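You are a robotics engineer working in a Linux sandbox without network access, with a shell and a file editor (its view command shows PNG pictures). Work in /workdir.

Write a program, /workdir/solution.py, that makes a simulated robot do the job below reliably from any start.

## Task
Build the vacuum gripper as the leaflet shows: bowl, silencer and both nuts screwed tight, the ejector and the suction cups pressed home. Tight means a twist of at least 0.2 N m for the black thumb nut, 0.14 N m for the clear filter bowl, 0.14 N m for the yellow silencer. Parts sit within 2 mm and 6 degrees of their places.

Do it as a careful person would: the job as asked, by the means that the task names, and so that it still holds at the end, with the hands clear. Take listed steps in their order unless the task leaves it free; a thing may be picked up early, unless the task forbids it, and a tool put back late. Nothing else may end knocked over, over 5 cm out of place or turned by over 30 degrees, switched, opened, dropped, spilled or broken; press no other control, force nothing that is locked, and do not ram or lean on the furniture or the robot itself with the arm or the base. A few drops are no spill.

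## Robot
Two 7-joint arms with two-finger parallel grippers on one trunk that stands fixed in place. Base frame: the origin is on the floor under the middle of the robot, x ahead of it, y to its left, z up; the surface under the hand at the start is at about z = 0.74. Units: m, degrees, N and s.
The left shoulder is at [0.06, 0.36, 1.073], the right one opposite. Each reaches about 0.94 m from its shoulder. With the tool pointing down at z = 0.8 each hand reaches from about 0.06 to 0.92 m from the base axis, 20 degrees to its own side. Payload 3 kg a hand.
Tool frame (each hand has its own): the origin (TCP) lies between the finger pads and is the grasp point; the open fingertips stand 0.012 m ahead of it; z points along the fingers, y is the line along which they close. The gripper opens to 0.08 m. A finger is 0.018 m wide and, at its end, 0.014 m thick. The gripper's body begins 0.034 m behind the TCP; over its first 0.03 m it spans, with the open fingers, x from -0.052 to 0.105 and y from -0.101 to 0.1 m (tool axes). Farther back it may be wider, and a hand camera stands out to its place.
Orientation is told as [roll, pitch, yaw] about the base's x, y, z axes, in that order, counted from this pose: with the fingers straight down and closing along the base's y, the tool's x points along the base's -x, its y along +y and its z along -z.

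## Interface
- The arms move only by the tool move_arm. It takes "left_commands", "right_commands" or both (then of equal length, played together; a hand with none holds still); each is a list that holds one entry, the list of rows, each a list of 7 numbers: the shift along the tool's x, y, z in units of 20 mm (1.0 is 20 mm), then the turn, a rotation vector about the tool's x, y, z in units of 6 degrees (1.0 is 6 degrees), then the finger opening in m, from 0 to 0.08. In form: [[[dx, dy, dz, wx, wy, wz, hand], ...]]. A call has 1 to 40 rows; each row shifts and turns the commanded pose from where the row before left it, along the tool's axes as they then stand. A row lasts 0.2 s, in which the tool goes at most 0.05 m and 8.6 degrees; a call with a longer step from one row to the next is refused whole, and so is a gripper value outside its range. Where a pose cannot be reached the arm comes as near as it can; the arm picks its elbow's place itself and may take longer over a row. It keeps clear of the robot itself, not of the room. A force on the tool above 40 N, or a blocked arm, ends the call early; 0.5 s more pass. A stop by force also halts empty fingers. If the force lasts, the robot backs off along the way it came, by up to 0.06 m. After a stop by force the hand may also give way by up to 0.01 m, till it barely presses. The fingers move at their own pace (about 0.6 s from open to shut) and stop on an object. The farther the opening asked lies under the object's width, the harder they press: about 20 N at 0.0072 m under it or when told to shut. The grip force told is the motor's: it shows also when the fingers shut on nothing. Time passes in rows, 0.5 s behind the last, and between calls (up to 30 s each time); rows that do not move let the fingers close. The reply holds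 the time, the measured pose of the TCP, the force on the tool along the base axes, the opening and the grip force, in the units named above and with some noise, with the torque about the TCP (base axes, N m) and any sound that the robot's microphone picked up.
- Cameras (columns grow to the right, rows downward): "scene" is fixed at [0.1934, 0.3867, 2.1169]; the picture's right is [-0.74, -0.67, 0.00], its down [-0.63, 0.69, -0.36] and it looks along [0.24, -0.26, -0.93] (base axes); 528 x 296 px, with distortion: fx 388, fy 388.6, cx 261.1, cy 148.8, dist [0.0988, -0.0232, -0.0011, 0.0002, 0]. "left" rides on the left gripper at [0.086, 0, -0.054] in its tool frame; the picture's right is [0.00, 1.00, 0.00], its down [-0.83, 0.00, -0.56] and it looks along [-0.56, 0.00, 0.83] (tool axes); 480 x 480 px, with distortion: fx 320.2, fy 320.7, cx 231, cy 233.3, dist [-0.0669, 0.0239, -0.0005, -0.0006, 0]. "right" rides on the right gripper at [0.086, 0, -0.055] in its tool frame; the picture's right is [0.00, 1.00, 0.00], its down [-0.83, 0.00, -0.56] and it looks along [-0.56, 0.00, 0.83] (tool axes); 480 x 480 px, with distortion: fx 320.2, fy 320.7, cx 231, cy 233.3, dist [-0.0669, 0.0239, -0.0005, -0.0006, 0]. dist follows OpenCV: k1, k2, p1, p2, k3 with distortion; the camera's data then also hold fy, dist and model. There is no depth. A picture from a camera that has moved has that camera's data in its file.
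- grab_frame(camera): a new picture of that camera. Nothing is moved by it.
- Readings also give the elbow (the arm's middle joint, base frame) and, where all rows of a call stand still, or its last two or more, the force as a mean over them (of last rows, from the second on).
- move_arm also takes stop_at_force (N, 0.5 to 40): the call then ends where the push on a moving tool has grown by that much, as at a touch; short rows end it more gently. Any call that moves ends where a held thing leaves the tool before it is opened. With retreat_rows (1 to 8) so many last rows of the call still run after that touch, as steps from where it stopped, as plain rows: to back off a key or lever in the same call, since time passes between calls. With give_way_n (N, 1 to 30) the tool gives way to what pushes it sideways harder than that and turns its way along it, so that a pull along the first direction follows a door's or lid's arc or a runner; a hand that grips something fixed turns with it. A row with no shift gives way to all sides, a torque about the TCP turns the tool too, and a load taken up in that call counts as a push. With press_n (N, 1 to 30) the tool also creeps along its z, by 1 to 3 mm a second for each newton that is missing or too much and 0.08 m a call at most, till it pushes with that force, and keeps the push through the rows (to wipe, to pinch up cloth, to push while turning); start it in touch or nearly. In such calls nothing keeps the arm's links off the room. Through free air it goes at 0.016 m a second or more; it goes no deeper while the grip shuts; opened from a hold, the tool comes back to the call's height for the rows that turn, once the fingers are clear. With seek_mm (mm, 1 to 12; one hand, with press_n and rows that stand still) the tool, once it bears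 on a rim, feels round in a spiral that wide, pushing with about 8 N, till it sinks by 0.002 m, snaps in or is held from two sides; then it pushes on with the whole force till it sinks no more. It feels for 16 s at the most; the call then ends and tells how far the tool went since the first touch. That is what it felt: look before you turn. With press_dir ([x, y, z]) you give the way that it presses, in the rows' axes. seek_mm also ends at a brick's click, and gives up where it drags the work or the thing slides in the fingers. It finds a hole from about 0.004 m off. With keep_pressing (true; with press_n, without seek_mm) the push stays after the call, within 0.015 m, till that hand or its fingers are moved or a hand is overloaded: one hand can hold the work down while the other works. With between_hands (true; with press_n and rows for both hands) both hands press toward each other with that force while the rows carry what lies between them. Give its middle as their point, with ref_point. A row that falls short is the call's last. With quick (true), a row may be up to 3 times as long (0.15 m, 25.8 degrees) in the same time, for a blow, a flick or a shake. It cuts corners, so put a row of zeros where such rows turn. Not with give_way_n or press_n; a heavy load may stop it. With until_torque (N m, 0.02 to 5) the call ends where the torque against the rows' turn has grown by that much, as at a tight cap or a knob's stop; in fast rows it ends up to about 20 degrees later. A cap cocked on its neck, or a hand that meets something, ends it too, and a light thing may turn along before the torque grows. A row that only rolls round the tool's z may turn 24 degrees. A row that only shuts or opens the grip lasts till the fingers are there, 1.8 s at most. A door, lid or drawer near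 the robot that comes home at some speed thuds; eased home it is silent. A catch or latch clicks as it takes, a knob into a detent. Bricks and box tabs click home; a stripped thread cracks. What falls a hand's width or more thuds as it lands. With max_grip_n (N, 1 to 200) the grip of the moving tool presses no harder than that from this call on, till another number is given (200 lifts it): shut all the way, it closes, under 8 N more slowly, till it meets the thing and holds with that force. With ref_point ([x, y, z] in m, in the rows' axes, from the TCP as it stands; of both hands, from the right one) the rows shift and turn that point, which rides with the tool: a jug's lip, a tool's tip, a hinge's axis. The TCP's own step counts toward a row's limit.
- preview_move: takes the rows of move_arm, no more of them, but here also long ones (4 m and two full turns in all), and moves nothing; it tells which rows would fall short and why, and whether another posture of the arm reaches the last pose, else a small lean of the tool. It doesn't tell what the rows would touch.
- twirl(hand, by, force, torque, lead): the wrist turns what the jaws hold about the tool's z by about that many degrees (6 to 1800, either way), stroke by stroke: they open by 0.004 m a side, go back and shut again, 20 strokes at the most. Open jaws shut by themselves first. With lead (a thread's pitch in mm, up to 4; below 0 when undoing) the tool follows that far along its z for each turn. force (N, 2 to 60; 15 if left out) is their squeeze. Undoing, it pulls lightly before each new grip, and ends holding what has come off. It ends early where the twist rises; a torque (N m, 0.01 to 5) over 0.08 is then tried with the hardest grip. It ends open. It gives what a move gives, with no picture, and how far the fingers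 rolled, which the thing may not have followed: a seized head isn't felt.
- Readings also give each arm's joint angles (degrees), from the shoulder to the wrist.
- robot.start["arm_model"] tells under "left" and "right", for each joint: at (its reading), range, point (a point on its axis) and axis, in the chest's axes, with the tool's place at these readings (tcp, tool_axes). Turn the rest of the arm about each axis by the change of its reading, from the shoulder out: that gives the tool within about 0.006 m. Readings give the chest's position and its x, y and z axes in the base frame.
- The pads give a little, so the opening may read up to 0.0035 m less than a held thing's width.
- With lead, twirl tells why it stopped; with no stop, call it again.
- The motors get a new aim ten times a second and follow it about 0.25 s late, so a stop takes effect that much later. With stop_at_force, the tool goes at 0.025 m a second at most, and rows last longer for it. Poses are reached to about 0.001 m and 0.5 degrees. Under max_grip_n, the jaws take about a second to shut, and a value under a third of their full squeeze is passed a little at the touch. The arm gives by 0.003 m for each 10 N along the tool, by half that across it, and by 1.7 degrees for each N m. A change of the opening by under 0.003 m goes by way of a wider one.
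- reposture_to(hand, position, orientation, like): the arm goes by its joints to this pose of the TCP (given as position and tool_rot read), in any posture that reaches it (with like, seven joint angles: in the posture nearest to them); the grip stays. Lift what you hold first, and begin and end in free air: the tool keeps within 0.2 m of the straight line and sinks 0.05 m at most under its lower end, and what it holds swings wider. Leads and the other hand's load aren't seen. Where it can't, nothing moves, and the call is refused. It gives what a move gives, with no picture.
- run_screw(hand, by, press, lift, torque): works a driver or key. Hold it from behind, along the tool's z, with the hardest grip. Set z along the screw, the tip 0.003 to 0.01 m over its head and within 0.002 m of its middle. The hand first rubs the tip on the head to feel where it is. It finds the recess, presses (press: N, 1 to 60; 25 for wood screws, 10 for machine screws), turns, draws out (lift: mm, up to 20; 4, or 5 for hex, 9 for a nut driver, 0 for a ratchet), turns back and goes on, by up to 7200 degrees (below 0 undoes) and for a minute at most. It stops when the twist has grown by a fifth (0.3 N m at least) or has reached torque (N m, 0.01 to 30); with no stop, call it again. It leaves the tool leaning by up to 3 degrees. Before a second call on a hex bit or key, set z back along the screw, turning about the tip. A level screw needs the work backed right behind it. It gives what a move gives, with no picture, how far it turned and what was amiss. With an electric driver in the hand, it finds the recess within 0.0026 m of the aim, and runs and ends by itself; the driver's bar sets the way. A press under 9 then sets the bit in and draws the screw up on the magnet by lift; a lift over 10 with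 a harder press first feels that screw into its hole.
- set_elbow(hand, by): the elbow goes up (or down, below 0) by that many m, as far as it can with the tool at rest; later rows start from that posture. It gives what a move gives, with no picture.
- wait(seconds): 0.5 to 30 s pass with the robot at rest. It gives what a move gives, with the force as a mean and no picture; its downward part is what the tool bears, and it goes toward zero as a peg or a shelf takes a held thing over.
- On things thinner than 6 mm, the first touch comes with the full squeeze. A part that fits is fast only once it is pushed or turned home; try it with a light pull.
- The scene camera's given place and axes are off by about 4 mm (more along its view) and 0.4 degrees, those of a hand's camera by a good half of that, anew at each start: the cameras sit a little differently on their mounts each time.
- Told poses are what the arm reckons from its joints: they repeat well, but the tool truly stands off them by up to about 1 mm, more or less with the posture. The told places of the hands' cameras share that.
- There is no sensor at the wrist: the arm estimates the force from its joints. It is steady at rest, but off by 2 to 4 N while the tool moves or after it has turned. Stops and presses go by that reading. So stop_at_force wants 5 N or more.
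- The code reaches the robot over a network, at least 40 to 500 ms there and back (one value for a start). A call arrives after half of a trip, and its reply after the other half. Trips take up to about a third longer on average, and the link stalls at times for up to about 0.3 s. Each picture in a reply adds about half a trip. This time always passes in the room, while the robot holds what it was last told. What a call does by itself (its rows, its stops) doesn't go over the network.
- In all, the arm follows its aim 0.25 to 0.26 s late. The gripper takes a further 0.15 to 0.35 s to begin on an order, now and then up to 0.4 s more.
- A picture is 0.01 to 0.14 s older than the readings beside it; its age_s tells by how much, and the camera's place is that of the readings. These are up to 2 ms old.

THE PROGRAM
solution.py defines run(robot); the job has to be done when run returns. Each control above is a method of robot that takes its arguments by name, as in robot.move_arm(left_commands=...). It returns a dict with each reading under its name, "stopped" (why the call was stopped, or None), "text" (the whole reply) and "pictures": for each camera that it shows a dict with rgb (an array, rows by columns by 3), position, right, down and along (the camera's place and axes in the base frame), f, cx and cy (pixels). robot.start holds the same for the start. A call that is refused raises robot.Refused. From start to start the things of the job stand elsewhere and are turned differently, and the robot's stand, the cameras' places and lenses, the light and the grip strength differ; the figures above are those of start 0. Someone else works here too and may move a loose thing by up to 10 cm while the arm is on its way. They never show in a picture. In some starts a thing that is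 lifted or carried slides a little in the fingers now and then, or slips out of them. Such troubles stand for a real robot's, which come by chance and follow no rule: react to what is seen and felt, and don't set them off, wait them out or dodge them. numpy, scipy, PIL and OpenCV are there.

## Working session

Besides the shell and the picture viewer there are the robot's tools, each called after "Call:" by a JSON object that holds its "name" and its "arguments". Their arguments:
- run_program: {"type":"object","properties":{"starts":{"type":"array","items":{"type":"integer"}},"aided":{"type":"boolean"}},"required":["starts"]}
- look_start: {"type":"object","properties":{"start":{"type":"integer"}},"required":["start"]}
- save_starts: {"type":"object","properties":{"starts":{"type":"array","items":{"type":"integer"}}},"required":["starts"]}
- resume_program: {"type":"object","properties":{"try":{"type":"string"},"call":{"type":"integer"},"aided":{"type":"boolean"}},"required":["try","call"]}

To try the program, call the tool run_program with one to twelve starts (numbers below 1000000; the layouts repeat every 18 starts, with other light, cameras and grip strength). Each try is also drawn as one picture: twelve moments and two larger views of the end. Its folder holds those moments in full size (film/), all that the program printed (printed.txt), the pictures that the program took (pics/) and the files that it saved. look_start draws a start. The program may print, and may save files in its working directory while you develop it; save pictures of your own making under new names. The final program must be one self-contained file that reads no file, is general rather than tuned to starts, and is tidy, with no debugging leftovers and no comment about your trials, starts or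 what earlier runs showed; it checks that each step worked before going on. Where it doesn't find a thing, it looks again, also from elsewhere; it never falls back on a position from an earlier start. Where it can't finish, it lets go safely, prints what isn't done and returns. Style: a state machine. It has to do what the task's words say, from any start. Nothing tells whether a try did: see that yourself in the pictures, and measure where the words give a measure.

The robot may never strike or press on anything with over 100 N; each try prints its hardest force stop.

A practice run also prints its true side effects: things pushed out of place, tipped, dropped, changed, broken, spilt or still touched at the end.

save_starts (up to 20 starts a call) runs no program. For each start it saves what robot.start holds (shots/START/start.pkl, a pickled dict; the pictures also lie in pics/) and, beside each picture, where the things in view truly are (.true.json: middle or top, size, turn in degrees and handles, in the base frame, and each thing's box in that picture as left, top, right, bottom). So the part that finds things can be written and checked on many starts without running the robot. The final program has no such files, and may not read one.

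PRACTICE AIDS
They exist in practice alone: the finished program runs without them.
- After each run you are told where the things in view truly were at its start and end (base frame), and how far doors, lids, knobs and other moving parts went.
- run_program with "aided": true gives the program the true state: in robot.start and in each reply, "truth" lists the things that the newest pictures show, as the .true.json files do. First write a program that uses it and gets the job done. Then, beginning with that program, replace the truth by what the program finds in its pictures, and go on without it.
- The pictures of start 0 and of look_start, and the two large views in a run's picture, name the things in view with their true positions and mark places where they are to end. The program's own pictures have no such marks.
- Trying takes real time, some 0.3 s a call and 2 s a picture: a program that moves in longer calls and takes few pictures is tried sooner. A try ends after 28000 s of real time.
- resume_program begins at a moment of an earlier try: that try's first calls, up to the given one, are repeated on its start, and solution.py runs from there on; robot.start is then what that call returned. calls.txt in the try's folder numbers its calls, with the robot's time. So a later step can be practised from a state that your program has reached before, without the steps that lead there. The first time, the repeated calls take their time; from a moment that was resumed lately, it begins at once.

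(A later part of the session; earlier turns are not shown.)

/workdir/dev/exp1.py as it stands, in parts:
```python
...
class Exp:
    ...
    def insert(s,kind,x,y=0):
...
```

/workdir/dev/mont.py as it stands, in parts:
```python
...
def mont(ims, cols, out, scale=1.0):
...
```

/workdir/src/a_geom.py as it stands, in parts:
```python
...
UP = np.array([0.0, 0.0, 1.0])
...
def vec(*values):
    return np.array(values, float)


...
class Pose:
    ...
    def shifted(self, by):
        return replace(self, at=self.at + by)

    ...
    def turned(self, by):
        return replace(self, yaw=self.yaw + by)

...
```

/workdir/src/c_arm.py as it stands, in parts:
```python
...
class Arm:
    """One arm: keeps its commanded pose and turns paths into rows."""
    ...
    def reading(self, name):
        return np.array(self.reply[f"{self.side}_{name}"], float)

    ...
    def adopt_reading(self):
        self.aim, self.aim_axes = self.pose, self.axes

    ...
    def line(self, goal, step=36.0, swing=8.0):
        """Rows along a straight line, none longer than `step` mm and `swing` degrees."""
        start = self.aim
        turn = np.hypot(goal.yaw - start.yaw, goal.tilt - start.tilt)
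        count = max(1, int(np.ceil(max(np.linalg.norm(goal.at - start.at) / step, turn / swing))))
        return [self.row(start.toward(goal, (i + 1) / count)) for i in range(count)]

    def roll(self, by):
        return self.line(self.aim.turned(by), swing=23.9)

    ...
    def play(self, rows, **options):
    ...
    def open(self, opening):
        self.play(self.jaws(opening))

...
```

```bash
cd /workdir && cat dev/exp1.py && ls dev runs runs/018_start36 | head -120
```

```text
import pickle
SCREW=True
KINDS={ # name: dia, height, grasp h, entry, rest, seat
 'filter':('element',12,48,44,38,12),'bowl':('bowl',26,36,32,60,35),'ejector':('ejector',12,48,44,38,12),'silencer':('silencer',26,46,40,60,35),
 'bar':('bar',20,27,15,53,30),'nut':('nut',25,16,15,53,46),'cup':('cup',30,24,17,57,47),'body':('body',40,53,22,0,0)}
def block(pose,a,b,h,z0=0):
    g=lambda l,u:np.linspace(l,u,int((u-l)/6)+2)
    return pose.place(list(product(g(-a/2,a/2),g(-b/2,b/2),g(z0,h)[-2:])))
class Exp:
    def __init__(s,robot):
        s.r=robot; s.L=Arm(robot,'left'); s.R=Arm(robot,'right'); s.n=0; s.world=[]
    def other(s,a): return s.R if a is s.L else s.L
    def shot(s,a,tag,cam=None,**extra):
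        r=s.r.grab_frame(camera=a.side); d=dict(r['pictures'][a.side]); d['truth']=r['truth']; d['side']=a.side; d.update(extra)
        d['read']={k:v for k,v in a.reply.items() if k not in('pictures','truth','arm_model')}
        pickle.dump(d,open('%03d_%s.pkl'%(s.n,tag),'wb')); s.n+=1
        return r['truth']
    def pose(s,t):
        y=t['yaw']+(90 if 'bar' in t['name'] else 0)
        return Pose(vec(*(1000*np.array(t['centre'][:2])),0),y)
    def near(s,tr,name,at): return min((t for t in tr if name in t['name']),key=lambda t:np.linalg.norm(from_base(t['centre'])-at))
    def cloud(s,t):
        p=s.pose(t); n=t['name']; a,b,h=np.array(t['size'])*1000
        if 'leaf' in n: return p.place([(x,-97+z*.51,z) for x in range(-210,211,10) for z in range(0,266,10)])
        if 'bar' in n: return block(p,140,20,27)
        if 'body' in n: return np.vstack([block(p,184,40,76 if s.built>1 else 60),block(p,120,96,6)]+[block(p.shifted(p.axes[:,0]*x),30,150,71) for x in(-76,76) if s.built>4])
        return block(p,a,b,h)
    def log(s,a,tag,name=None):
        x=''
        if name:
            try:
                t=s.near(a.reply['truth'],name,a.at); B=s.near(a.reply['truth'],'body',a.at)
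                x='| %s rel %s foot %.0f yaw %d tilt %d body %s %d t%d'%(name,s.pose(B).local(from_base(t['centre']))[:2].round(1),t['foot_top_z'][0]*1000-740,wrap(t['yaw']-B['yaw']),t['tilt'],B['centre'][:2],B['yaw'],B['tilt'])
            except ValueError: pass
        print(tag,a.side[0],a.reply['t'],a.at.round(1),'F',a.force,'Tz',a.twist,'w %.1f g %.0f'%(a.width,a.reading('gripper_force')),a.reply.get('heard',''),x)
    def plan(s,t,kind):
        _,d,h,gh,*_=KINDS[kind]; p=s.pose(t)
        pts=np.vstack([s.cloud(u) for u in s.world if u is not t]); pts=pts[apart(pts,p.at)<200]
        best=None
        for a in(s.L,s.R):
            for yaw in ((p.yaw,p.yaw+180) if kind in('bar','body') else range(0,360,15)):
                for tilt in(0,-6,-12,-18,-24,-30):
                    for off in((35,-35) if kind=='bar' else (0,)):
                        hand=Pose(p.at+heading(yaw)*off+UP*(gh-PAD+abs(tilt)*.08),yaw,tilt); hand=a.unwound(hand.shifted(hand.axes[:,2]*PAD))
                        if not a.reaches(hand): continue
                        q=hand.local(pts); room=min(box_distance(q,*b).min(initial=99) for b in hand_boxes(d+16))
                        cost=abs(tilt)*3+abs(wrap(yaw-a.outward(p.at)+a.sign*20))*.1+a.stretch(hand)*.03+max(0,12-room)**2+(off<0)*10
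                        if best is None or cost<best[0]: best=(cost,a,hand,room)
        print('PLAN',kind,best[1].side,best[2].at.round(),best[2].yaw,best[2].tilt,'room',round(best[3]))
        return best[1:3]
    def park(s,a):
        if apart(a.aim.at,a.rest.at)>5: a.move(a.aim.at_height(max(a.aim.at[2],150)),a.rest)
    def pick(s,kind):
        name,d,h,gh,*_=KINDS[kind]; t=[t for t in s.world if name in t['name']][0]
        for tries in range(4):
            a,hand=s.plan(t,kind); s.arm=a; s.park(s.other(a)); a.opening=d+16
            side=-70*np.sign(a.wrist_turn(hand)) if hand.tilt==0 else 0
            a.move(a.aim.at_height(max(140,a.aim.at[2])),hand.at_height(140).turned(side),settle=3)
            tr=s.shot(a,kind+'_far')
            a.move(hand.at_height(140),hand.at_height(85),settle=3)
            tr=s.shot(a,kind+'_near')
            u=s.near(tr,name,from_base(t['centre'])); moved=np.linalg.norm(np.subtract(u['centre'],t['centre']))>.004; 
            if moved: print('MOVED',t['centre'],u['centre'],u['tilt'])
            t.update(u)
            if not moved: break
        a.centre(hand); a.shut(); s.log(a,'grip')
        hold=Pose(a.pose.local(s.pose(t).at)*(1,0,1),0,-hand.tilt)
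        s.shot(a,kind+'_grip')
        if kind!='body': s.world.remove(t)
        return a,hold
    def look_body(s,a,tag):
        tr=s.shot(a,tag); s.bt.update(s.near(tr,'body',a.at)); s.body=s.pose(s.bt); return tr
    def workyaw(s,a): return wrap(s.body.yaw,-90*a.sign,180)
    def place_body(s):
        pts=[(s.cloud(u),10 if 'stand' in u['name'] else 25) for u in s.world if u is not s.bt]; best=None
        cands=sorted((apart(vec(x,y),s.body.at)+abs(wrap(yaw-s.body.yaw,0,180))+.5*abs(yaw-90),x,y,yaw) for x in range(int(s.near(s.world,'stand',UP)['centre'][0]*1000)-225,660,10) for y in range(-60,200,10) for yaw in range(70,111,10))
        for c,x,y,yaw in cands:
            p=Pose(vec(x,y,0),wrap(yaw,s.body.yaw,180))
            if all(a.stretch(Pose(p.place((i*76,j*60,60))))<690 for a in(s.L,s.R) for i in(-1,1) for j in(-1,1)) and all(box_distance(p.local(q)[:,:2],(-92,-75),(92,75)).min()>m for q,m in pts): break
        print('BODY to',p.at,p.yaw)
        a,hold=s.pick('body'); g=Pose(p.at,a.aim.yaw+p.yaw-s.body.yaw).hand_for(hold)
        a.move(a.aim.shifted(UP*64),g.shifted(UP*64),g.shifted(UP*8),step=20); a.move(g,step=3); s.log(a,'body down','body'); a.open(56); a.move(g.at_height(120),settle=3); s.look_body(a,'body_placed')
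    def insert(s,kind,x,y=0):
        name,d,h,gh,entry,rest=KINDS[kind]
        a,hold=s.pick(kind)
        def goal(z):
            yaw=s.workyaw(a)
            if kind=='bar': yaw=wrap(s.body.yaw+90,0,180)
            if kind=='cup': yaw=-a.sign*30 
            return Pose(s.body.place((x,y,z)),yaw).hand_for(hold)
        a.move(a.aim.shifted(UP*92),goal(92),step=30,settle=3); tr=s.look_body(a,kind+'_high')
        a.move(goal(entry+12),step=15,settle=3); tr=s.look_body(a,kind+'_hover'); s.log(a,'hover',name)
        t=s.near(tr,name,a.at); print('   in-hand change',(a.pose.local(vec(*np.array(t['centre'][:2])*1000,t['foot_top_z'][0]*1000-740))-hold.at).round(1),t['tilt'])
        a.centre(goal(entry+3),step=4); s.log(a,'entry',name)
        end=goal(rest).at[2]
        if kind!='cup': a.lower(end-3); s.log(a,'lowered %.1f'%(a.at[2]-end),name)
        if kind in('cup','ejector'):
            p0=a.aim; snapped=False
            for i in range(20):
                z=a.aim.at[2]-2; lag=max(0,a.at[2]-z-1)
                a.move(p0.at_height(z).shifted(-heading(a.outward(a.at))*0.35*lag)); s.log(a,'  press %.1f'%(a.at[2]-end),name)
                if a.force[2]>25 or snapped or a.at[2]<end-3: break
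                snapped=a.heard('snap','click')
            a.move(p0.at_height(a.at[2]))
        a.open(a.width+9); a.move(a.aim.at_height(105),step=15,settle=3); s.look_body(a,kind+'_done'); s.log(a,'done',name)
        return a
    def screw(s,kind,x,pitch,turns,half):
        name,d,h,gh,entry,rest=KINDS[kind]
        a=s.L if s.body.place((x,0,0))[1]>s.body.at[1] else s.R; o=s.other(a)
        out=lambda arm:-heading(s.workyaw(arm))
        pts=np.vstack([s.cloud(u) for u in s.world if u is not s.bt])
        def stud(tilt): 
            p=Pose(s.body.place((-np.sign(x)*76,0,50 if kind=='nut' else 45)),s.workyaw(o),tilt); return p.shifted(p.axes[:,2]*(8 if kind=='nut' else 5))
        for tilt in ((-28,) if kind=='nut' else (-42,-36,-30,-25)):
            if min(box_distance(stud(tilt).local(pts),*b).min() for b in hand_boxes(40))>6: break
        if apart(a.aim.at,s.body.at)<250: a.move(a.aim.at_height(110),Pose(s.body.at+out(a)*130+UP*110,s.workyaw(a)))
        o.opening=40; o.move(o.aim.at_height(max(110,o.aim.at[2])),Pose(stud(0).at_height(110).at,s.workyaw(o)),settle=2); s.look_body(o,'holder')
        o.move(stud(tilt).at_height(90)); o.centre(stud(tilt)); o.shut(); s.log(o,'hold %d %s'%(tilt,o.reading('joint angles')),name)
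        top=Pose(s.body.place((x,0,rest+gh)),s.workyaw(a)); a.opening=34
        a.move(top.at_height(110),settle=2); s.look_body(a,'turner')
        top=Pose(s.body.place((x,0,rest+gh+1.5*(kind=='nut'))),s.workyaw(a))
        a.centre(top); top=a.aim.at_height(top.at[2]); print('   allow',a.reply[a.side+" joints allow a turn about the tool's z of"])
        a.play(a.roll(half),max_grip_n=200); free=int(turns*360/(2*half))-1; rows=[]; w=24 if kind=='nut' else 25.5
        for i in range(free+6):
            z=top.at[2]-min(pitch*turns,pitch*i*2*half/360)
            if i: rows+=a.jaws(w+7)+a.line(a.aim.at_height(z).turned(2*half),swing=23.9)
            rows+=a.jaws(w-5 if i<free else 0)+a.line(a.aim.shifted(-UP*(1.5 if i<3 else .3)).turned(-2*half),swing=23.9)
            if i>=free-1 or i%3==2:
                a.play(rows,**({'max_grip_n':SQUEEZE} if i>=free else {})); rows=[]; o.reply=a.reply; s.log(a,'  s%d hF %.1f'%(i,np.cross(out(o),o.force)[2]),name)
        a.play(a.jaws(34)+a.roll(half)); a.move(top.at_height(105),settle=2); s.look_body(a,kind+'_screwed'); s.log(a,'screwed',name); a.move(top.at_height(110).shifted(out(a)*100))
        o.open(40); o.move(o.aim.at_height(90),Pose(o.aim.at_height(110).at,o.aim.yaw))
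    def run(s):
        s.built=0
        for x,pitch,yl,yr in [(620,5,200,-300),(620,5,480,-50),(360,12,170,-300),(360,12,420,-50)]:
            for a,y in((s.L,yl),(s.R,yr)) if yl>300 else ((s.R,yr),(s.L,yl)):
                a.move(Pose(vec(x+80,y,285),0,pitch))
                for t in s.r.grab_frame(camera=a.side)['truth']+s.r.start['truth']:
                    if not any(t['name']==u['name'] and np.linalg.norm(np.subtract(t['centre'],u['centre']))<0.01 for u in s.world): s.world.append(t)
        print('world',len(s.world)); s.bt=s.near(s.world,'body',UP); s.body=s.pose(s.bt)
        s.place_body()
        steps=[('filter',-24,0),('bowl',-24,0),('ejector',24,0),('silencer',24,0),('bar',-76,0),('bar',76,0),('nut',-76,0),('nut',76,0)]+[('cup',x,y) for x in(-76,76) for y in(-60,60)]
        for kind,x,y in steps:
            for k in range(3):
                try: s.insert(kind,x,y); break
                except Blocked as e:
                    a=s.arm; print('TROUBLE',kind,e); s.log(a,'at',KINDS[kind][0]); a.move(a.aim.at_height(160),settle=8); tr=s.shot(a,'lost'); t=s.near(tr,KINDS[kind][0],a.at); print(t)
                    if t['tilt']>5: raise
                    s.world.insert(0,t)
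            s.built+=1
            if not SCREW: continue
            if kind in('bowl','silencer'): s.screw(kind,x,1.6,3.0,47)
            if kind=='nut': s.screw(kind,x,1,6.1,59)
        for a in (s.L,s.R): s.park(a)
def run(robot):
    e=Exp(robot)
    try: e.run()
    except Blocked as x:
        print('BLOCKED',x)
        for a in(e.L,e.R): e.log(a,'at'); e.shot(a,'blocked')
    print('\n'*2500)
dev:
base.py
base2.py
cam.py
exp1.py
layouts.pkl
layouts.py
mont.py

runs:
002_start1
003_start0
004_start0
005_start7
006_start7
007_start7
008_start0
008_start1
008_start2
008_start6
008_start7
008_start9
009_start0
010_start0
011_start0
012_start0
013_start18
013_start19
013_start20
013_start21
013_start22
013_start23
013_start24
013_start25
013_start26
014_start27
014_start28
014_start29
014_start30
014_start31
014_start32
014_start33
014_start34
014_start35
015_start0
016_start36
017_start36
018_start37
018_start41
018_start48
018_start50ls: cannot access 'runs/018_start36': No such file or directory
```

```bash
cd /workdir && for s in 41 50; do echo == $s; grep -v '^$' runs/018_start$s/printed.txt | tail -n 36 | cut -c1-220; done; ls runs/018_start41 | head -100 | tr '\n' ' '
```

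```text
== 41
done l 439.4 [566.2 173.5 104.5] F [-0.3 -3.1  0.1] Tz 0.01 w 32.7 g 0  | nut rel [-76.5  -0.9] foot 46 yaw -102 tilt 0 body [0.551, 0.099] -102 t0
hold -28 [  4.8  39.1  33.4 125.2  20.3   1.9 -70. ] r 454.0 [534.   20.4  56.5] F [-0.1 -0.9  0.6] Tz -0.04 w 5.3 g 37  | nut rel [-76.5  -0.9] foot 46 yaw -102 tilt 0 body [0.551, 0.099] -102 t0
   allow [170.0, -240.0]
  s2 hF -2.3 l 467.9 [566.6 173.7  61.1] F [ 1.8 -0.2  4.5] Tz -0.05 w 23.7 g 22  | nut rel [-76.7   0.1] foot 45 yaw -102 tilt 0 body [0.551, 0.099] -102 t0
  s5 hF -1.6 l 479.8 [566.6 173.4  59.8] F [ 2.  -0.2  1.1] Tz 0.02 w 23.9 g 22  | nut rel [-76.7   0.1] foot 44 yaw -102 tilt 0 body [0.551, 0.099] -102 t0
  s8 hF -1.3 l 491.2 [567.  173.4  58.3] F [-0.1  0.4  1.4] Tz -0.1 w 24.2 g 26  | nut rel [-76.9   1. ] foot 43 yaw -82 tilt 0 body [0.551, 0.099] -102 t0
  s11 hF -3.0 l 502.7 [566.4 173.6  56.5] F [-0.1 -0.3  1.8] Tz -0.1 w 23.9 g 22  | nut rel [-76.7   0.1] foot 42 yaw -74 tilt 0 body [0.551, 0.099] -102 t0
  s14 hF -1.8 l 514.1 [566.7 173.5  55.1] F [0.3 0.2 1.3] Tz -0.14 w 24.4 g 29  | nut rel [-75.7   0.3] foot 41 yaw -62 tilt 0 body [0.551, 0.099] -102 t0
  s16 hF -1.9 l 521.7 [567.4 173.3  53.9] F [-0.3 -0.2  1. ] Tz -0.07 w 24.4 g 29  | nut rel [-76.9  -0.3] foot 40 yaw 62 tilt 0 body [0.551, 0.099] -103 t0
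  s17 hF -1.9 l 525.9 [566.6 173.3  53.6] F [0.6 1.5 2. ] Tz -0.13 w 24.4 g 28  | nut rel [-75.5  -0.7] foot 40 yaw -58 tilt 0 body [0.551, 0.099] -102 t0
  s18 hF -3.8 l 530.3 [566.2 173.4  53. ] F [-2.1 -1.1  4.2] Tz -0.08 w 23.9 g 27  | nut rel [-75.9  -0.1] foot 40 yaw -132 tilt 0 body [0.551, 0.1] -103 t0
  s19 hF -3.0 l 534.2 [567.5 173.6  52.3] F [ 3.6 -1.8  1.2] Tz 0.0 w 23.9 g 28  | nut rel [-75.9  -0.1] foot 40 yaw -165 tilt 0 body [0.55, 0.099] -103 t0
  s20 hF -3.7 l 538.4 [567.9 173.   52.3] F [ 4.2 -3.1  1.2] Tz 0.4 w 24.2 g 30  | nut rel [-75.4  -0.5] foot 40 yaw -180 tilt 0 body [0.551, 0.1] -105 t0
  s21 hF -8.8 l 543.0 [567.6 172.9  52.3] F [ 2.6 -2.4  2.4] Tz 0.4 w 23.9 g 27  | nut rel [-76.7   0.2] foot 40 yaw 171 tilt 0 body [0.551, 0.1] -105 t0
  s22 hF -6.3 l 547.4 [568.4 174.4  52.5] F [3.7 0.3 0.2] Tz 0.54 w 23.9 g 27  | nut rel [-75.9  -0.1] foot 40 yaw 171 tilt 0 body [0.55, 0.1] -103 t0
screwed l 551.0 [566.5 173.4 100.7] F [-1.3 -2.1  0.6] Tz -0.07 w 33.8 g 0  | nut rel [-76.7   0.1] foot 40 yaw 171 tilt 0 body [0.551, 0.099] -102 t0
PLAN nut left [732. 406.  15.] -15.000000000000078 0 room 99
grip l 571.1 [731.9 406.   12.6] F [-2.7 -0.8 -2.9] Tz 0.45 w 24.2 g 27  
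hover l 578.0 [536.7  23.4  75. ] F [-0.1 -2.1 -0.4] Tz 0.18 w 23.9 g 27  | nut rel [77.2  2.1] foot 62 yaw -84 tilt 1 body [0.551, 0.099] -102 t0
   in-hand change [ 0.3  0.4 -0.4] 1
entry l 583.7 [535.5  24.9  66.1] F [-0.4 -1.2 -0.3] Tz 0.03 w 23.9 g 27  | nut rel [76.5  0.9] foot 53 yaw -84 tilt 1 body [0.551, 0.099] -102 t0
lowered 5.7 l 585.3 [535.3  24.8  64.3] F [-0.3  0.3  0.5] Tz 0.05 w 23.9 g 26  | nut rel [76.7 -0.1] foot 51 yaw -84 tilt 1 body [0.551, 0.099] -102 t0
done l 588.5 [535.3  24.4 104.9] F [ 0.2  1.4 -1.6] Tz -0.08 w 32.9 g 0  | nut rel [75.7 -0.3] foot 46 yaw -84 tilt 0 body [0.551, 0.099] -102 t0
hold -28 [  -3.6   29.4   18.9  126.3   37.8   31.  -122.5] l 599.0 [568.3 177.3  58.1] F [-0.9  2.9 -1.4] Tz 0.15 w 23.7 g 27  | nut rel [-75.9  -0.1] foot 40 yaw 172 tilt 0 body [0.551, 0.099] -103 t0
   allow [190.0, -200.0]
  s2 hF 0.8 r 615.0 [533.8  26.1  61. ] F [-0.2  0.3  5.9] Tz 0.23 w 24.2 g 26  | nut rel [75.9  0.1] foot 45 yaw -65 tilt 0 body [0.551, 0.1] -103 t0
  s5 hF 0.4 r 626.7 [533.9  26.1  59.8] F [-0.7  2.2  4.1] Tz 0.05 w 24.4 g 29  | nut rel [75.9  0.1] foot 44 yaw -62 tilt 0 body [0.551, 0.099] -103 t0
  s8 hF -0.0 r 638.3 [534.   26.1  58.7] F [-0.7  3.4  4.8] Tz 0.02 w 24.4 g 29  | nut rel [76.9 -1. ] foot 43 yaw -58 tilt 0 body [0.552, 0.1] -102 t0
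  s11 hF 1.5 r 649.9 [534.  26.  57.] F [1.4 2.5 4.9] Tz 0.03 w 24.2 g 22  | nut rel [75.9  0.1] foot 42 yaw -51 tilt 0 body [0.551, 0.099] -103 t0
  s14 hF 2.6 r 661.1 [534.   26.2  54.9] F [-1.4  1.9  3.7] Tz 0.01 w 23.9 g 22  | nut rel [76.9  0.3] foot 41 yaw -44 tilt 0 body [0.551, 0.1] -103 t0
  s16 hF -0.3 r 668.7 [533.4  26.1  53.9] F [-2.8  2.6  6.1] Tz 0.15 w 24.2 g 22  | nut rel [75.9  0.1] foot 40 yaw 98 tilt 0 body [0.551, 0.099] -103 t0
  s17 hF 0.2 r 672.9 [533.5  26.2  53.6] F [0.  2.5 3.9] Tz 0.1 w 23.7 g 28  | nut rel [75.7  1.1] foot 40 yaw -18 tilt 0 body [0.551, 0.1] -103 t0
  s18 hF -4.2 r 676.9 [532.   27.   53.6] F [-3.9  3.7  5.2] Tz 0.39 w 23.9 g 30  | nut rel [76.2  0.4] foot 40 yaw -124 tilt 0 body [0.551, 0.1] -104 t0
BLOCKED stopped in row 12 (right hand): the force on the tool passed its limit at 40 N (the readings are from after the stop); the commanded pose is now the measured one
at l 676.9 [569.5 177.4  58.3] F [ 4.4  0.6 -1.5] Tz 0.23 w 23.7 g 26  
at r 681.4 [529.6  27.6  53.6] F [ 3.3 -0.2  0.7] Tz -0.14 w 23.9 g 28  
== 50
hold -28 [ -19.8   30.7   55.6  146.7   67.4   -1.2 -127. ] r 452.2 [419.1 -98.2  55.8] F [-0.1  0.5 -0.7] Tz 0.08 w 5.3 g 27  | nut rel [-76.1   0.3] foot 46 yaw -176 tilt 0 body [0.422, -0.018] -92 t0
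   allow [200.0, -200.0]
  s2 hF -2.0 l 470.6 [424.4  58.   61.4] F [-1.3 -2.3 -0.1] Tz 0.02 w 24.1 g 27  | nut rel [-76.1   0.3] foot 45 yaw -173 tilt 0 body [0.422, -0.018] -92 t0
  s5 hF -2.3 l 482.7 [424.   57.9  60.8] F [-3.3 -1.4  1.7] Tz 0.14 w 23.8 g 21  | nut rel [-76.1   0.3] foot 44 yaw -166 tilt 0 body [0.421, -0.018] -92 t0
  s8 hF -0.3 l 494.6 [424.1  58.   58.5] F [ 0.7 -2.7 -1.7] Tz 0.13 w 24.1 g 22  | nut rel [-76.   -0.7] foot 43 yaw -160 tilt 0 body [0.422, -0.018] -92 t0
  s11 hF -1.7 l 506.0 [424.4  58.2  57. ] F [-1.2 -2.2 -1.7] Tz 0.0 w 24.1 g 26  | nut rel [-76.1   0.3] foot 42 yaw -156 tilt 0 body [0.422, -0.018] -92 t0
  s14 hF -0.1 l 517.1 [424.1  57.7  55.9] F [-3.6 -2.1 -0.8] Tz 0.05 w 24.1 g 26  | nut rel [-76.1   0.3] foot 41 yaw -154 tilt 0 body [0.422, -0.018] -92 t0
  s16 hF -1.4 l 524.8 [424.2  58.   54.5] F [-1.8 -3.4 -1.9] Tz -0.06 w 24.1 g 27  | nut rel [-76.1   0.3] foot 40 yaw -33 tilt 0 body [0.422, -0.018] -92 t0
  s17 hF -3.4 l 529.1 [423.7  58.2  54.2] F [ 0.5 -3.3 -2.3] Tz 0.04 w 24.1 g 27  | nut rel [-76.1   0.3] foot 40 yaw -152 tilt 0 body [0.421, -0.018] -92 t0
  s18 hF -2.7 l 533.3 [425.   58.3  53.6] F [ 0.4 -3.3 -1. ] Tz 0.2 w 24.5 g 27  | nut rel [-76.1   0.3] foot 40 yaw 148 tilt 0 body [0.422, -0.018] -92 t0
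  s19 hF -4.2 l 537.6 [424.7  57.8  53.5] F [ 2.1 -3.  -1.3] Tz 0.23 w 24.1 g 26  | nut rel [-76.1  -1. ] foot 40 yaw 145 tilt 0 body [0.422, -0.018] -93 t0
  s20 hF -2.7 l 541.6 [424.8  57.9  53.4] F [ 0.1 -4.2 -2.5] Tz 0.32 w 24.1 g 27  | nut rel [-76.1  -1. ] foot 40 yaw 143 tilt 0 body [0.422, -0.018] -93 t0
  s21 hF -2.7 l 545.9 [424.8  57.9  53.6] F [-0.9 -4.8  1.6] Tz 0.23 w 24.1 g 27  | nut rel [-76.1  -1. ] foot 40 yaw 142 tilt 0 body [0.422, -0.018] -93 t0
  s22 hF -4.5 l 550.1 [424.8  58.2  53.4] F [ 0.5 -3.9 -1.1] Tz 0.23 w 24.1 g 27  | nut rel [-76.1   0.3] foot 40 yaw 139 tilt 0 body [0.422, -0.018] -92 t0
screwed l 553.5 [423.8  58.1 101.4] F [-2.  -1.  -1.5] Tz 0.05 w 33.9 g 0  | nut rel [-75.   -0.6] foot 40 yaw 140 tilt 0 body [0.422, -0.018] -92 t0
PLAN nut left [663. 378.  15.] -15.000000000000014 0 room 99
grip l 574.0 [663.3 377.9  12.4] F [-4.5  0.9 -2.3] Tz 0.07 w 23.8 g 27  
hover l 581.7 [419.2 -94.9  76.3] F [ 0.1 -1.3 -2.3] Tz 0.03 w 23.8 g 27  | nut rel [76.1 -0.3] foot 64 yaw 130 tilt 0 body [0.422, -0.019] -92 t0
   in-hand change [ 0.4 -0.2  0.1] 0
entry l 583.4 [419.2 -95.1  67.7] F [-2.8 -2.3 -1.6] Tz 0.16 w 23.8 g 27  | nut rel [76.1 -0.3] foot 55 yaw 130 tilt 0 body [0.422, -0.019] -92 t0
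lowered 5.4 l 585.4 [419.2 -95.   63.8] F [0.3 1.2 1. ] Tz -0.22 w 23.8 g 27  | nut rel [76.1 -0.3] foot 52 yaw 130 tilt 0 body [0.422, -0.019] -92 t0
done l 588.5 [420.1 -95.1 104.7] F [ 1.1  1.9 -0.6] Tz -0.01 w 32.9 g 0  | nut rel [76.1 -0.3] foot 46 yaw 128 tilt 0 body [0.422, -0.019] -92 t0
hold -28 [-21.8  35.3  51.5 149.2   7.2  -3.3 -77.4] l 599.7 [424.5  60.6  57. ] F [1.2 2.2 0. ] Tz -0.27 w 23.8 g 27  | nut rel [-76.   -0.7] foot 40 yaw 140 tilt 0 body [0.422, -0.019] -92 t0
   allow [220.0, -200.0]
  s2 hF -2.9 r 616.6 [418.6 -94.   61.4] F [-6.1 -1.   1.3] Tz 0.25 w 23.8 g 21  | nut rel [76.1 -0.3] foot 45 yaw 133 tilt 0 body [0.422, -0.018] -92 t0
  s5 hF -3.0 r 628.6 [419.2 -93.9  60.1] F [-4.6  2.1 -1.3] Tz 0.43 w 23.8 g 22  | nut rel [76.1 -0.3] foot 44 yaw 136 tilt 0 body [0.422, -0.018] -92 t0
  s8 hF -3.7 r 640.0 [419.1 -94.3  58.7] F [-4.2  2.  -0.7] Tz 0.4 w 23.8 g 21  | nut rel [76.   0.7] foot 43 yaw 138 tilt 0 body [0.422, -0.018] -92 t0
  s11 hF -2.4 r 651.1 [418.6 -93.9  57.6] F [-3.1  0.7 -2. ] Tz 0.27 w 24.1 g 24  | nut rel [76.1 -0.3] foot 42 yaw 141 tilt 0 body [0.422, -0.018] -92 t0
  s14 hF -2.9 r 662.1 [419.  -93.9  55.5] F [-5.1  0.1 -0.3] Tz 0.35 w 24.1 g 26  | nut rel [76.   0.7] foot 41 yaw 146 tilt 0 body [0.422, -0.018] -92 t0
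  s16 hF 1.5 r 669.6 [419.  -94.   55.1] F [-2.9  2.5  0.8] Tz 0.4 w 24.1 g 26  | nut rel [76.1 -0.3] foot 40 yaw -93 tilt 0 body [0.423, -0.018] -92 t0
  s17 hF -1.0 r 674.5 [419.2 -94.1  54.2] F [-3.2  2.3 -2.1] Tz 0.39 w 24.1 g 27  | nut rel [76.1 -0.3] foot 40 yaw 148 tilt 0 body [0.422, -0.018] -92 t0
  s18 hF -3.7 r 678.7 [419.1 -93.8  53.1] F [-3.   3.2 -3. ] Tz 0.57 w 24.5 g 27  | nut rel [76.1 -0. ] foot 40 yaw 92 tilt 0 body [0.422, -0.018] -93 t0
  s19 hF -3.8 r 682.6 [419.2 -93.3  52.9] F [-2.9  3.9 -1.3] Tz 0.49 w 24.5 g 27  | nut rel [76.1  1. ] foot 40 yaw 89 tilt 0 body [0.422, -0.018] -93 t0
BLOCKED stopped in row 12 (right hand): the force on the tool passed its limit at 40 N (the readings are from after the stop); the commanded pose is now the measured one
at l 682.6 [425.7  60.9  56.9] F [ 3.8 -0.1 -1.9] Tz -0.18 w 23.8 g 27  
at r 686.6 [418.1 -94.2  52.3] F [0.2 0.9 0.3] Tz -0.01 w 23.8 g 27  
000_body_far.pkl 001_body_near.pkl 002_body_grip.pkl 003_body_placed.pkl 004_filter_far.pkl 005_filter_near.pkl 006_filter_grip.pkl 007_filter_high.pkl 008_filter_hover.pkl 009_filter_done.pkl 010_bowl_far.pkl 011_bowl_near.pkl 012_bowl_grip.pkl 013_bowl_high.pkl 014_bowl_hover.pkl 015_bowl_done.pkl 016_holder.pkl 017_turner.pkl 018_bowl_screwed.pkl 019_ejector_far.pkl 020_ejector_near.pkl 021_ejector_grip.pkl 022_ejector_high.pkl 023_ejector_hover.pkl 024_ejector_done.pkl 025_silencer_far.pkl 026_silencer_near.pkl 027_silencer_grip.pkl 028_silencer_high.pkl 029_silencer_hover.pkl 030_silencer_done.pkl 031_holder.pkl 032_turner.pkl 033_silencer_screwed.pkl 034_bar_far.pkl 035_bar_near.pkl 036_bar_grip.pkl 037_bar_high.pkl 038_bar_hover.pkl 039_bar_done.pkl 040_bar_far.pkl 041_bar_near.pkl 042_bar_grip.pkl 043_bar_high.pkl 044_bar_hover.pkl 045_bar_done.pkl 046_nut_far.pkl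 047_nut_near.pkl 048_nut_grip.pkl 049_nut_high.pkl 050_nut_hover.pkl 051_nut_done.pkl 052_holder.pkl 053_turner.pkl 054_nut_screwed.pkl 055_nut_far.pkl 056_nut_near.pkl 057_nut_grip.pkl 058_nut_high.pkl 059_nut_hover.pkl 060_nut_done.pkl 061_holder.pkl 062_turner.pkl 063_blocked.pkl 064_blocked.pkl calls.txt film film.png pics printed.txt solution.py 
```

```bash
cd /workdir && grep -h 'in-hand' runs/017_start36/printed.txt runs/018_start*/printed.txt | cut -c1-80 | tr '\n' ';'; echo; grep -v '^$' runs/018_start48/printed.txt | tail -n 28 | cut -c1-220
```

```text
   in-hand change [0.6 0.1 0.2] 1;   in-hand change [ 0.1  0.1 -0.1] 1;   in-hand change [ 0.1  0.1 -0.3] 1;   in-hand change [ 0.  -0.1 -0.1] 0;   in-hand change [-0.9  0.1  0.1] 0;   in-hand change [ 0.4 -0.6 -0.2] 0;   in-hand change [-0.2  0.2  0.3] 0;   in-hand change [-0.  -0.3 -0.5] 1;   in-hand change [ 0.1 -0.3  0.3] 0;   in-hand change [ 1.1  0.1 -2.2] 1;   in-hand change [-0.1 -1.   0.1] 1;   in-hand change [-0.2  0.7 -0.3] 0;   in-hand change [ 0.2 -0.7  0.2] 0;   in-hand change [-0.7  0.2  0.2] 0;   in-hand change [ 0.1 -0.5  0.6] 0;   in-hand change [ 0.1 -0.  -0.1] 0;   in-hand change [ 0.5  0.  -0.8] 0;   in-hand change [ 0.3 -0.2  0.1] 0;   in-hand change [-0.6 -0.1 -0.2] 0;   in-hand change [ 0.3  0.4 -0.4] 1;   in-hand change [-0.8  0.1  0. ] 0;   in-hand change [-0.3 -0.4  0.3] 0;   in-hand change [0.3 0.2 0.1] 1;   in-hand change [ 0.3 -0.2 -0.3] 0;   in-hand change [ 0.5 -0.5  0. ] 0;   in-hand change [-1.1 -1.  -0.2] 0;   in-hand change [-0.6  0.5  0. ] 0;   in-hand change [-0.5 -0.4  0.6] 1;   in-hand change [-0.4 -0.2  0.3] 0;   in-hand change [-0.2  0.4 -0. ] 0;   in-hand change [-0.6 -0.   0.4] 0;   in-hand change [-0.5 -0.5  0. ] 0;   in-hand change [0.  0.  0.1] 0;   in-hand change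 [0.2 0.4 0.6] 0;   in-hand change [ 0.4 -0.2  0.1] 0;
  s13 hF -1.2 r 352.7 [342.4 -23.3  70.2] F [-1.3  1.6 -0.7] Tz 0.17 w 25.5 g 30  | silencer rel [24.  -0.6] foot 30 yaw -64 tilt 0 body [0.342, -0.001] -91 t0
  s14 hF -1.9 r 356.5 [341.9 -23.1  69.8] F [-2.5  1.2 -2. ] Tz 0.0 w 25.5 g 29  | silencer rel [25.   0.9] foot 30 yaw -64 tilt 0 body [0.341, 0.0] -92 t0
  s15 hF -2.2 r 360.3 [342.5 -23.7  69.4] F [-0.7 -1.9 -0.2] Tz 0.15 w 25.5 g 29  | silencer rel [24.  -0.6] foot 30 yaw -64 tilt 0 body [0.343, 0.0] -91 t0
screwed r 363.3 [342.7 -24.  104.7] F [ 1.6 -1.4 -0.7] Tz -0.02 w 34.7 g 0  | silencer rel [24.   0.4] foot 30 yaw -63 tilt 0 body [0.342, 0.0] -91 t0
PLAN bar left [672. 187.  15.] 11.000000000000028 0 room 59
grip l 386.0 [672.9 186.5  15.8] F [1.8 0.6 0.9] Tz 0.09 w 19.2 g 28  
hover l 392.1 [378.9  75.9  79.9] F [ 1.2 -0.7 -0.2] Tz 0.15 w 19.2 g 28  | bar rel [-76.    0.7] foot 64 yaw -180 tilt 0 body [0.342, 0.0] -91 t0
   in-hand change [ 0.5 -0.5  0. ] 0
entry l 397.7 [378.9  74.9  70.9] F [ 0.8 -1.9  0.6] Tz 0.18 w 19.2 g 28  | bar rel [-75.    0.7] foot 54 yaw -180 tilt 0 body [0.342, 0.0] -91 t0
lowered 3.3 l 401.6 [379.1  75.7  49.2] F [ 0.5  2.6 -0.9] Tz 0.02 w 19.2 g 29  | bar rel [-76.    0.7] foot 33 yaw -180 tilt 0 body [0.342, 0.0] -91 t0
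done l 405.2 [378.7  75.  104.5] F [ 0.2  1.4 -1.8] Tz -0.09 w 28.3 g 0  | bar rel [-76.    0.7] foot 30 yaw -180 tilt 0 body [0.342, 0.0] -91 t0
PLAN bar left [477. 289.  15.] -22.999999999999957 0 room 44
grip l 416.1 [477.3 289.1  14.9] F [ 0.   1.1 -1.6] Tz -0.12 w 19.6 g 28  
hover l 422.7 [375.3 -75.8  80. ] F [ 0.1 -0.3 -3.1] Tz -0.15 w 19.6 g 29  | bar rel [76.  -1.7] foot 65 yaw -180 tilt 0 body [0.342, 0.0] -91 t0
   in-hand change [-1.1 -1.  -0.2] 0
entry l 425.2 [376.  -76.4  70.2] F [-0.1  1.9 -2.3] Tz -0.14 w 19.6 g 29  | bar rel [77.  -1.7] foot 56 yaw -180 tilt 0 body [0.342, 0.0] -91 t0
lowered 22.4 l 427.1 [376.3 -76.9  67.1] F [ 1.2 -0.6  0.2] Tz 0.0 w 19.6 g 30  | bar rel [77.  -0.7] foot 52 yaw -180 tilt 1 body [0.342, 0.0] -91 t0
done l 430.1 [376.  -76.6 105. ] F [-0.2 -0.2  0.6] Tz 0.0 w 28.3 g 0  | bar rel [93.   1.6] foot 34 yaw -180 tilt 83 body [0.342, 0.0] -91 t0
PLAN nut left [709. 366.  15.] -15.0 0 room 85
grip l 443.9 [709.  366.   14.9] F [ 1.  -0.2 -0.3] Tz 0.05 w 24.1 g 29  
hover l 451.0 [342.5  77.4  79.9] F [-0.4 -1.1  0.6] Tz 0.02 w 24.1 g 29  | nut rel [-78.   -0.4] foot 65 yaw 21 tilt 0 body [0.342, 0.0] -91 t0
   in-hand change [-0.6  0.5  0. ] 0
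entry l 456.6 [343.4  75.6  70.3] F [-0.8 -1.2 -0.6] Tz -0.03 w 24.1 g 29  | nut rel [-76.    0.7] foot 55 yaw 21 tilt 0 body [0.342, 0.0] -91 t0
lowered 0.0 l 459.2 [343.2  75.6  60.9] F [1.6 1.6 0.1] Tz 0.03 w 24.1 g 28  | nut rel [-76.   -0.3] foot 46 yaw 20 tilt 0 body [0.342, 0.0] -91 t0
done l 462.2 [343.2  75.3 104.8] F [-1.2  1.   0.4] Tz -0.16 w 32.9 g 0  | nut rel [-76.   -0.3] foot 46 yaw 20 tilt 0 body [0.342, 0.0] -91 t0
BLOCKED stopped in row 4 (right hand): the force on the tool passed its limit at 40 N (the readings are from after the stop); the commanded pose is now the measured one
at l 463.6 [343.8 129.9 109.4] F [ 1.2  0.5 -0.4] Tz -0.04 w 32.9 g 0  
at r 470.4 [340.  -79.5  69. ] F [ 1.5 -2.   1.3] Tz -0.08 w 40.6 g 0  
```

```bash
cd /workdir && cat dev/mont.py dev/cam.py; python -c "
import pickle,glob,sys
sys.path.insert(0,'dev')
from mont import mont
fs=sorted(glob.glob('runs/018_start41/*blocked.pkl')+glob.glob('runs/018_start50/*blocked.pkl')+glob.glob('runs/017_start36/*blocked.pkl'))
L=[]
for f in fs:
    d=pickle.load(open(f,'rb')); L.append(d['rgb']); print(f,d['side'],d['read'][d['side']+'_tool_rot'],d['read'][d['side']+'_joint angles'])
mont(L,3,'view/a.png',1)
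"; grep -v '^$' runs/017_start36/printed.txt | tail -n 8 | cut -c1-220
```

```text
import cv2, numpy as np, sys
def mont(ims, cols, out, scale=1.0):
    ims=[cv2.imread(i) if isinstance(i,str) else i for i in ims]
    h=max(i.shape[0] for i in ims); w=max(i.shape[1] for i in ims)
    rows=(len(ims)+cols-1)//cols
    M=np.zeros((rows*h,cols*w,3),np.uint8)
    for k,i in enumerate(ims):
        M[(k//cols)*h:(k//cols)*h+i.shape[0],(k%cols)*w:(k%cols)*w+i.shape[1]]=i
    if scale!=1: M=cv2.resize(M,None,fx=scale,fy=scale,interpolation=cv2.INTER_CUBIC if scale>1 else cv2.INTER_AREA)
    cv2.imwrite(out,M)
if __name__=='__main__':
    mont(sys.argv[4:],int(sys.argv[2]),sys.argv[1],float(sys.argv[3]))
import numpy as np, cv2, pickle
class Cam:
    def __init__(s,d):
        s.rgb=d['rgb']; s.p=np.array(d['position'],float)
        M=np.array([d['right'],d['down'],d['along']],float).T
        u,_,v=np.linalg.svd(M); s.R=u@v
        s.f=np.array([d['f'],d.get('fy',d['f'])]); s.c=np.array([d['cx'],d['cy']]); s.k=np.array(d.get('dist',[0]*5),float)
        s.d=d
    def proj(s,P):
        q=(np.asarray(P)-s.p)@s.R; x=q[...,0]/q[...,2]; y=q[...,1]/q[...,2]
        k1,k2,p1,p2,k3=s.k; r=x*x+y*y; g=1+r*(k1+r*(k2+r*k3))
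        return np.stack([x*g+2*p1*x*y+p2*(r+2*x*x),y*g+p1*(r+2*y*y)+2*p2*x*y],-1)*s.f+s.c
    def ray(s,uv):
        K=np.array([[s.f[0],0,s.c[0]],[0,s.f[1],s.c[1]],[0,0,1]])
        n=cv2.undistortPoints(np.asarray(uv,float).reshape(-1,1,2),K,s.k)[:,0]
        return np.c_[n,np.ones(len(n))]@s.R.T
    def at(s,uv,z):
        r=s.ray(uv); return s.p+r*((z-s.p[2])/r[:,2:3])
def tri(cams,uvs):
    A=np.zeros((3,3));b=np.zeros(3)
    for c,uv in zip(cams,uvs):
        r=c.ray([uv])[0]; r/=np.linalg.norm(r); M=np.eye(3)-np.outer(r,r); A+=M; b+=M@c.p
    return np.linalg.solve(A,b)
runs/017_start36/063_blocked.pkl left [0.0, -25.2, -90.1] [18.2, 10.7, 13.2, 156.0, 89.5, 19.0, -146.4]
runs/017_start36/064_blocked.pkl right [0.0, 0.1, 104.6] [21.4, 25.5, 25.6, 136.8, -29.0, 22.6, -32.8]
runs/018_start41/063_blocked.pkl left [-0.2, -27.5, -101.3] [-3.7, 29.4, 19.0, 126.3, 38.0, 30.7, -122.1]
runs/018_start41/064_blocked.pkl right [0.1, -0.1, 54.4] [39.0, 35.1, 0.5, 113.3, -0.3, 31.6, -14.7]
runs/018_start50/063_blocked.pkl left [0.0, -28.0, -91.7] [-21.4, 35.0, 51.1, 149.0, 7.0, -3.0, -77.2]
runs/018_start50/064_blocked.pkl right [0.0, 0.0, 71.5] [24.6, 18.5, 9.8, 146.3, -11.6, 15.8, -26.5]
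  s15 hF 0.2 r 752.5 [369.9  21.2  54.5] F [-3.2 -2.3  0.6] Tz -0.1 w 24.2 g 28  | nut rel [76. -1.] foot 41 yaw 130 tilt 0 body [0.371, 0.098] -90 t0
  s16 hF -1.8 r 757.6 [370.   21.8  54.6] F [-4.1 -1.7  3.1] Tz -0.2 w 23.8 g 28  | nut rel [76. -1.] foot 41 yaw 22 tilt 0 body [0.371, 0.098] -90 t0
  s17 hF -0.4 r 762.4 [369.5  21.1  54. ] F [-2.9 -2.3  1.2] Tz 0.01 w 24.2 g 28  | nut rel [76. -1.] foot 41 yaw -87 tilt 0 body [0.371, 0.098] -90 t0
  s18 hF 1.2 r 766.8 [369.8  21.4  53.6] F [-0.7  1.  -1. ] Tz -0.31 w 24.2 g 28  | nut rel [76. -1.] foot 40 yaw 164 tilt 0 body [0.371, 0.097] -90 t0
  s19 hF -1.5 r 771.6 [369.4  21.3  53.6] F [-3.1 -2.1  0.6] Tz -0.24 w 24.2 g 28  | nut rel [76. -1.] foot 40 yaw 56 tilt 0 body [0.371, 0.098] -90 t0
BLOCKED stopped in row 13 (right hand): the force on the tool passed its limit at 40 N (the readings are from after the stop); the commanded pose is now the measured one
at l 771.6 [371.4 176.5  56.6] F [ 1.5  4.7 -0.7] Tz 0.19 w 23.8 g 29  
at r 776.6 [368.5  21.2  52.5] F [-0.5 -0.9 -1.1] Tz 0.06 w 23.8 g 28  
```

View /workdir/view/a.png

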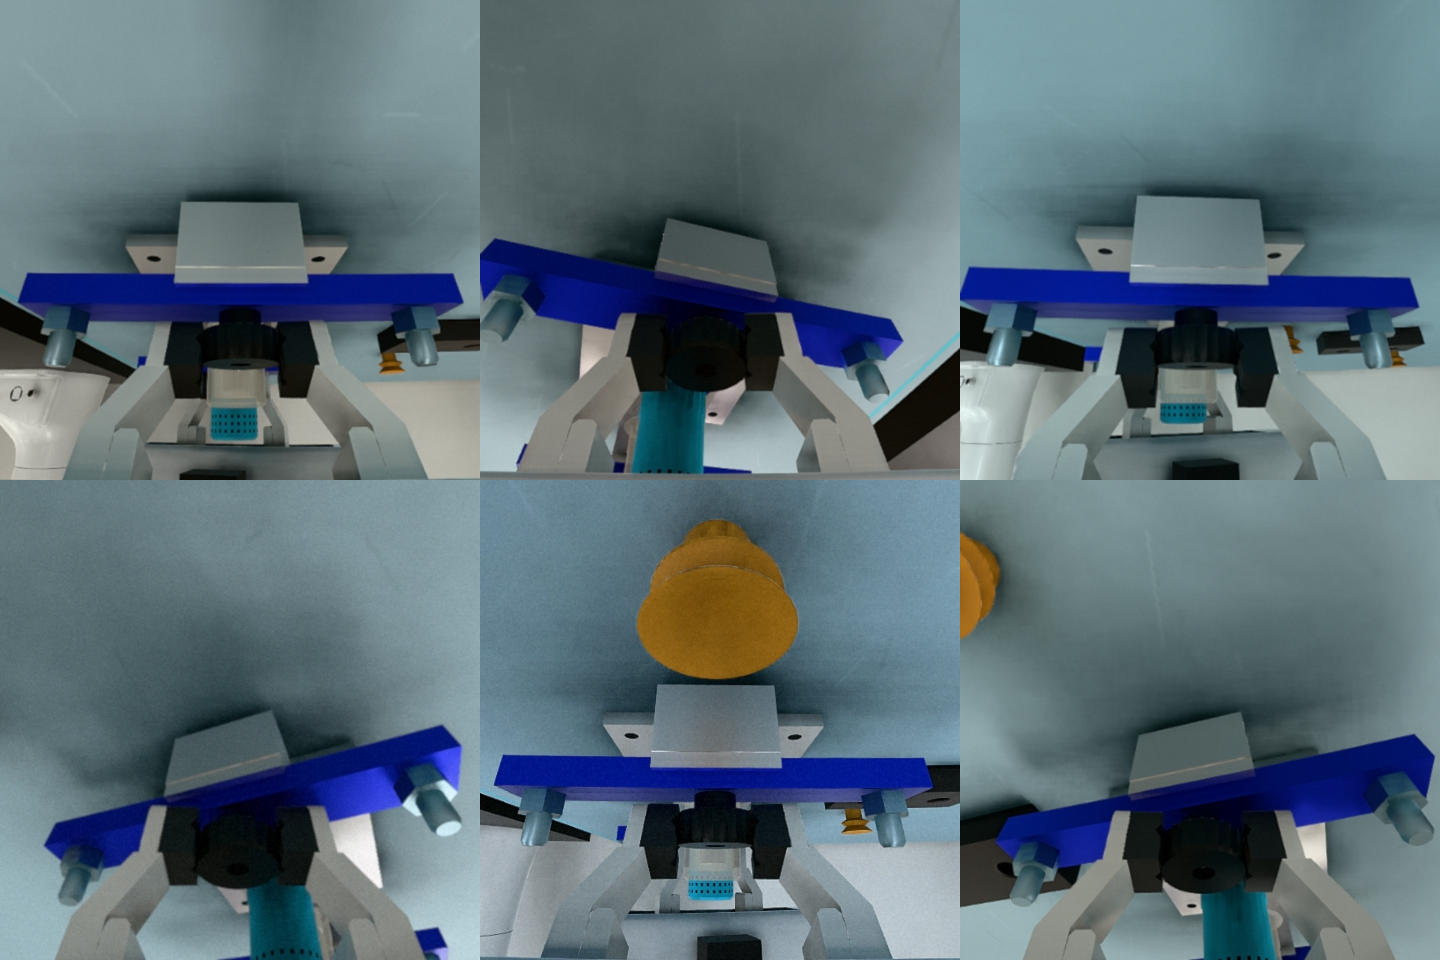

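```bash
cd /workdir && python -c "
import pickle
d=pickle.load(open('runs/018_start41/054_nut_screwed.pkl','rb'))
for k,v in d['read'].items(): print(k,':',str(v)[:300] if k!='text' else len(v))
print({k:v for k,v in d.items() if k not in('rgb','read','truth')})
print(d['truth'][0])
"; tail -n 4 runs/018_start41/calls.txt | cut -c1-900; wc -l runs/018_start41/calls.txt
```

```text
stopped : None
text : 842
t : 551.0
left_position : [0.5665, 0.1734, 0.8407]
left_tool_rot : [-0.2, 0.4, -101.9]
left_ft_force : [-1.3, -2.1, 0.6]
left_mean force : [-1.35, -2.12, 0.75]
left_torque : [0.26, -0.23, -0.07]
left_gripper_width : 0.0338
left_gripper_force : 0.0
left_joint angles : [19.4, 20.8, 0.8, 129.2, -1.3, 30.3, -80.7]
left_elbow : [0.2381, 0.2962, 1.3389]
right_position : [0.5339, 0.0209, 0.7966]
right_tool_rot : [0.1, -28.0, 78.2]
right_ft_force : [-1.0, 0.8, 2.5]
right_mean force : [-0.92, 1.12, 2.11]
right_torque : [-0.3, 0.2, -0.25]
right_gripper_width : 0.0053
right_gripper_force : 36.6
right_joint angles : [4.7, 39.2, 33.5, 125.2, 19.9, 1.9, -69.6]
right_elbow : [0.3081, -0.2941, 1.2752]
left joints allow a turn about the tool's z of : [170.0, -240.0]
chest position : [-0.0, 0.0004, 1.0729]
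chest axes : [[1.0, 0.0, 0.0], [0.0, 1.0, 0.0], [0.0, 0.0, 1.0]]
{'position': array([0.5838, 0.2569, 0.8957]), 'right': array([ 0.9783, -0.207 , -0.004 ]), 'down': array([-0.1699, -0.8136,  0.5561]), 'along': array([-0.1184, -0.5433, -0.8311]), 'f': 320.2, 'cx': 231.0, 'cy': 233.3, 'fy': 320.7, 'dist': array([-0.0669,  0.0239, -0.0005, -0.0006,  0.    ]), 'model': 'radial', 'age_s': 0.092, 'side': 'left'}
{'name': 'silver gripper body', 'centre': [0.551, 0.099, 0.766], 'size': [0.184, 0.096, 0.053], 'yaw': -102.0, 'tilt': 0, 'foot_top_z': [0.74, 0.793]}
326 676.9 s move_arm
327 681.4 s move_arm
328 681.4 s grab_frame
329 681.6 s grab_frame
329 runs/018_start41/calls.txt
```

```bash
cd /workdir && python -c "
import pickle,glob,sys
sys.path.insert(0,'dev')
from mont import mont
L=[]
for s in (18,23,31):
  for n in ('s0l','s2l','s2r','s4r'):
    d=pickle.load(open(glob.glob('runs/01[34]_start%d/%s.pkl'%(s,n))[0],'rb')); L.append(d['rgb'][...,::-1])
print(d.keys())
mont(L,4,'view/a.png',1)
"
cat > dev/exp2.py <<'E'
def run(robot):
    a=Arm(robot,'left')
    def rows(r,n):
        p0=a.at; r0=a.reading('tool_rot')
        a.play([r+[0.08]]*n); print(r,n,(a.at-p0).round(1),(a.reading('tool_rot')-r0).round(1))
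    rows([0,0,0.06/20,0,0,0],80)
    rows([0,0,0.04/20,0,0,0],80)
    rows([0,0,0,0,0,0.06/6],80)
    rows([0,0,0,0,0,0.04/6],80)
    rows([0,0,0,0,0,0.004/6],80)
    a.adopt_reading(); p0=a.at
    for i in range(12):
        a.play(a.line(a.aim.shifted(-UP*.3).turned(-118),swing=23.9)+a.line(a.aim.shifted(UP*.3).turned(118),swing=23.9))
    print((a.at-p0).round(1))
    for i in range(12):
        a.play(a.line(a.aim.shifted(-UP*.3).turned(-118),swing=23.9)+a.line(a.aim.turned(118),swing=23.9)+a.line(a.aim.shifted(UP*.3)))
    print((a.at-p0).round(1))
    print(a.reply['text'])
    r=robot.preview_move(left_commands=[a.line(a.aim.shifted(vec(100,-380,0)))+a.roll(100)])
    print({k:v for k,v in r.items() if k!='truth'})
E
cat src/a_geom.py src/c_arm.py dev/exp2.py > solution.py
```

```text
dict_keys(['position', 'right', 'down', 'along', 'f', 'cx', 'cy', 'fy', 'dist', 'model', 'age_s', 'rgb', 'truth', 'read'])
```

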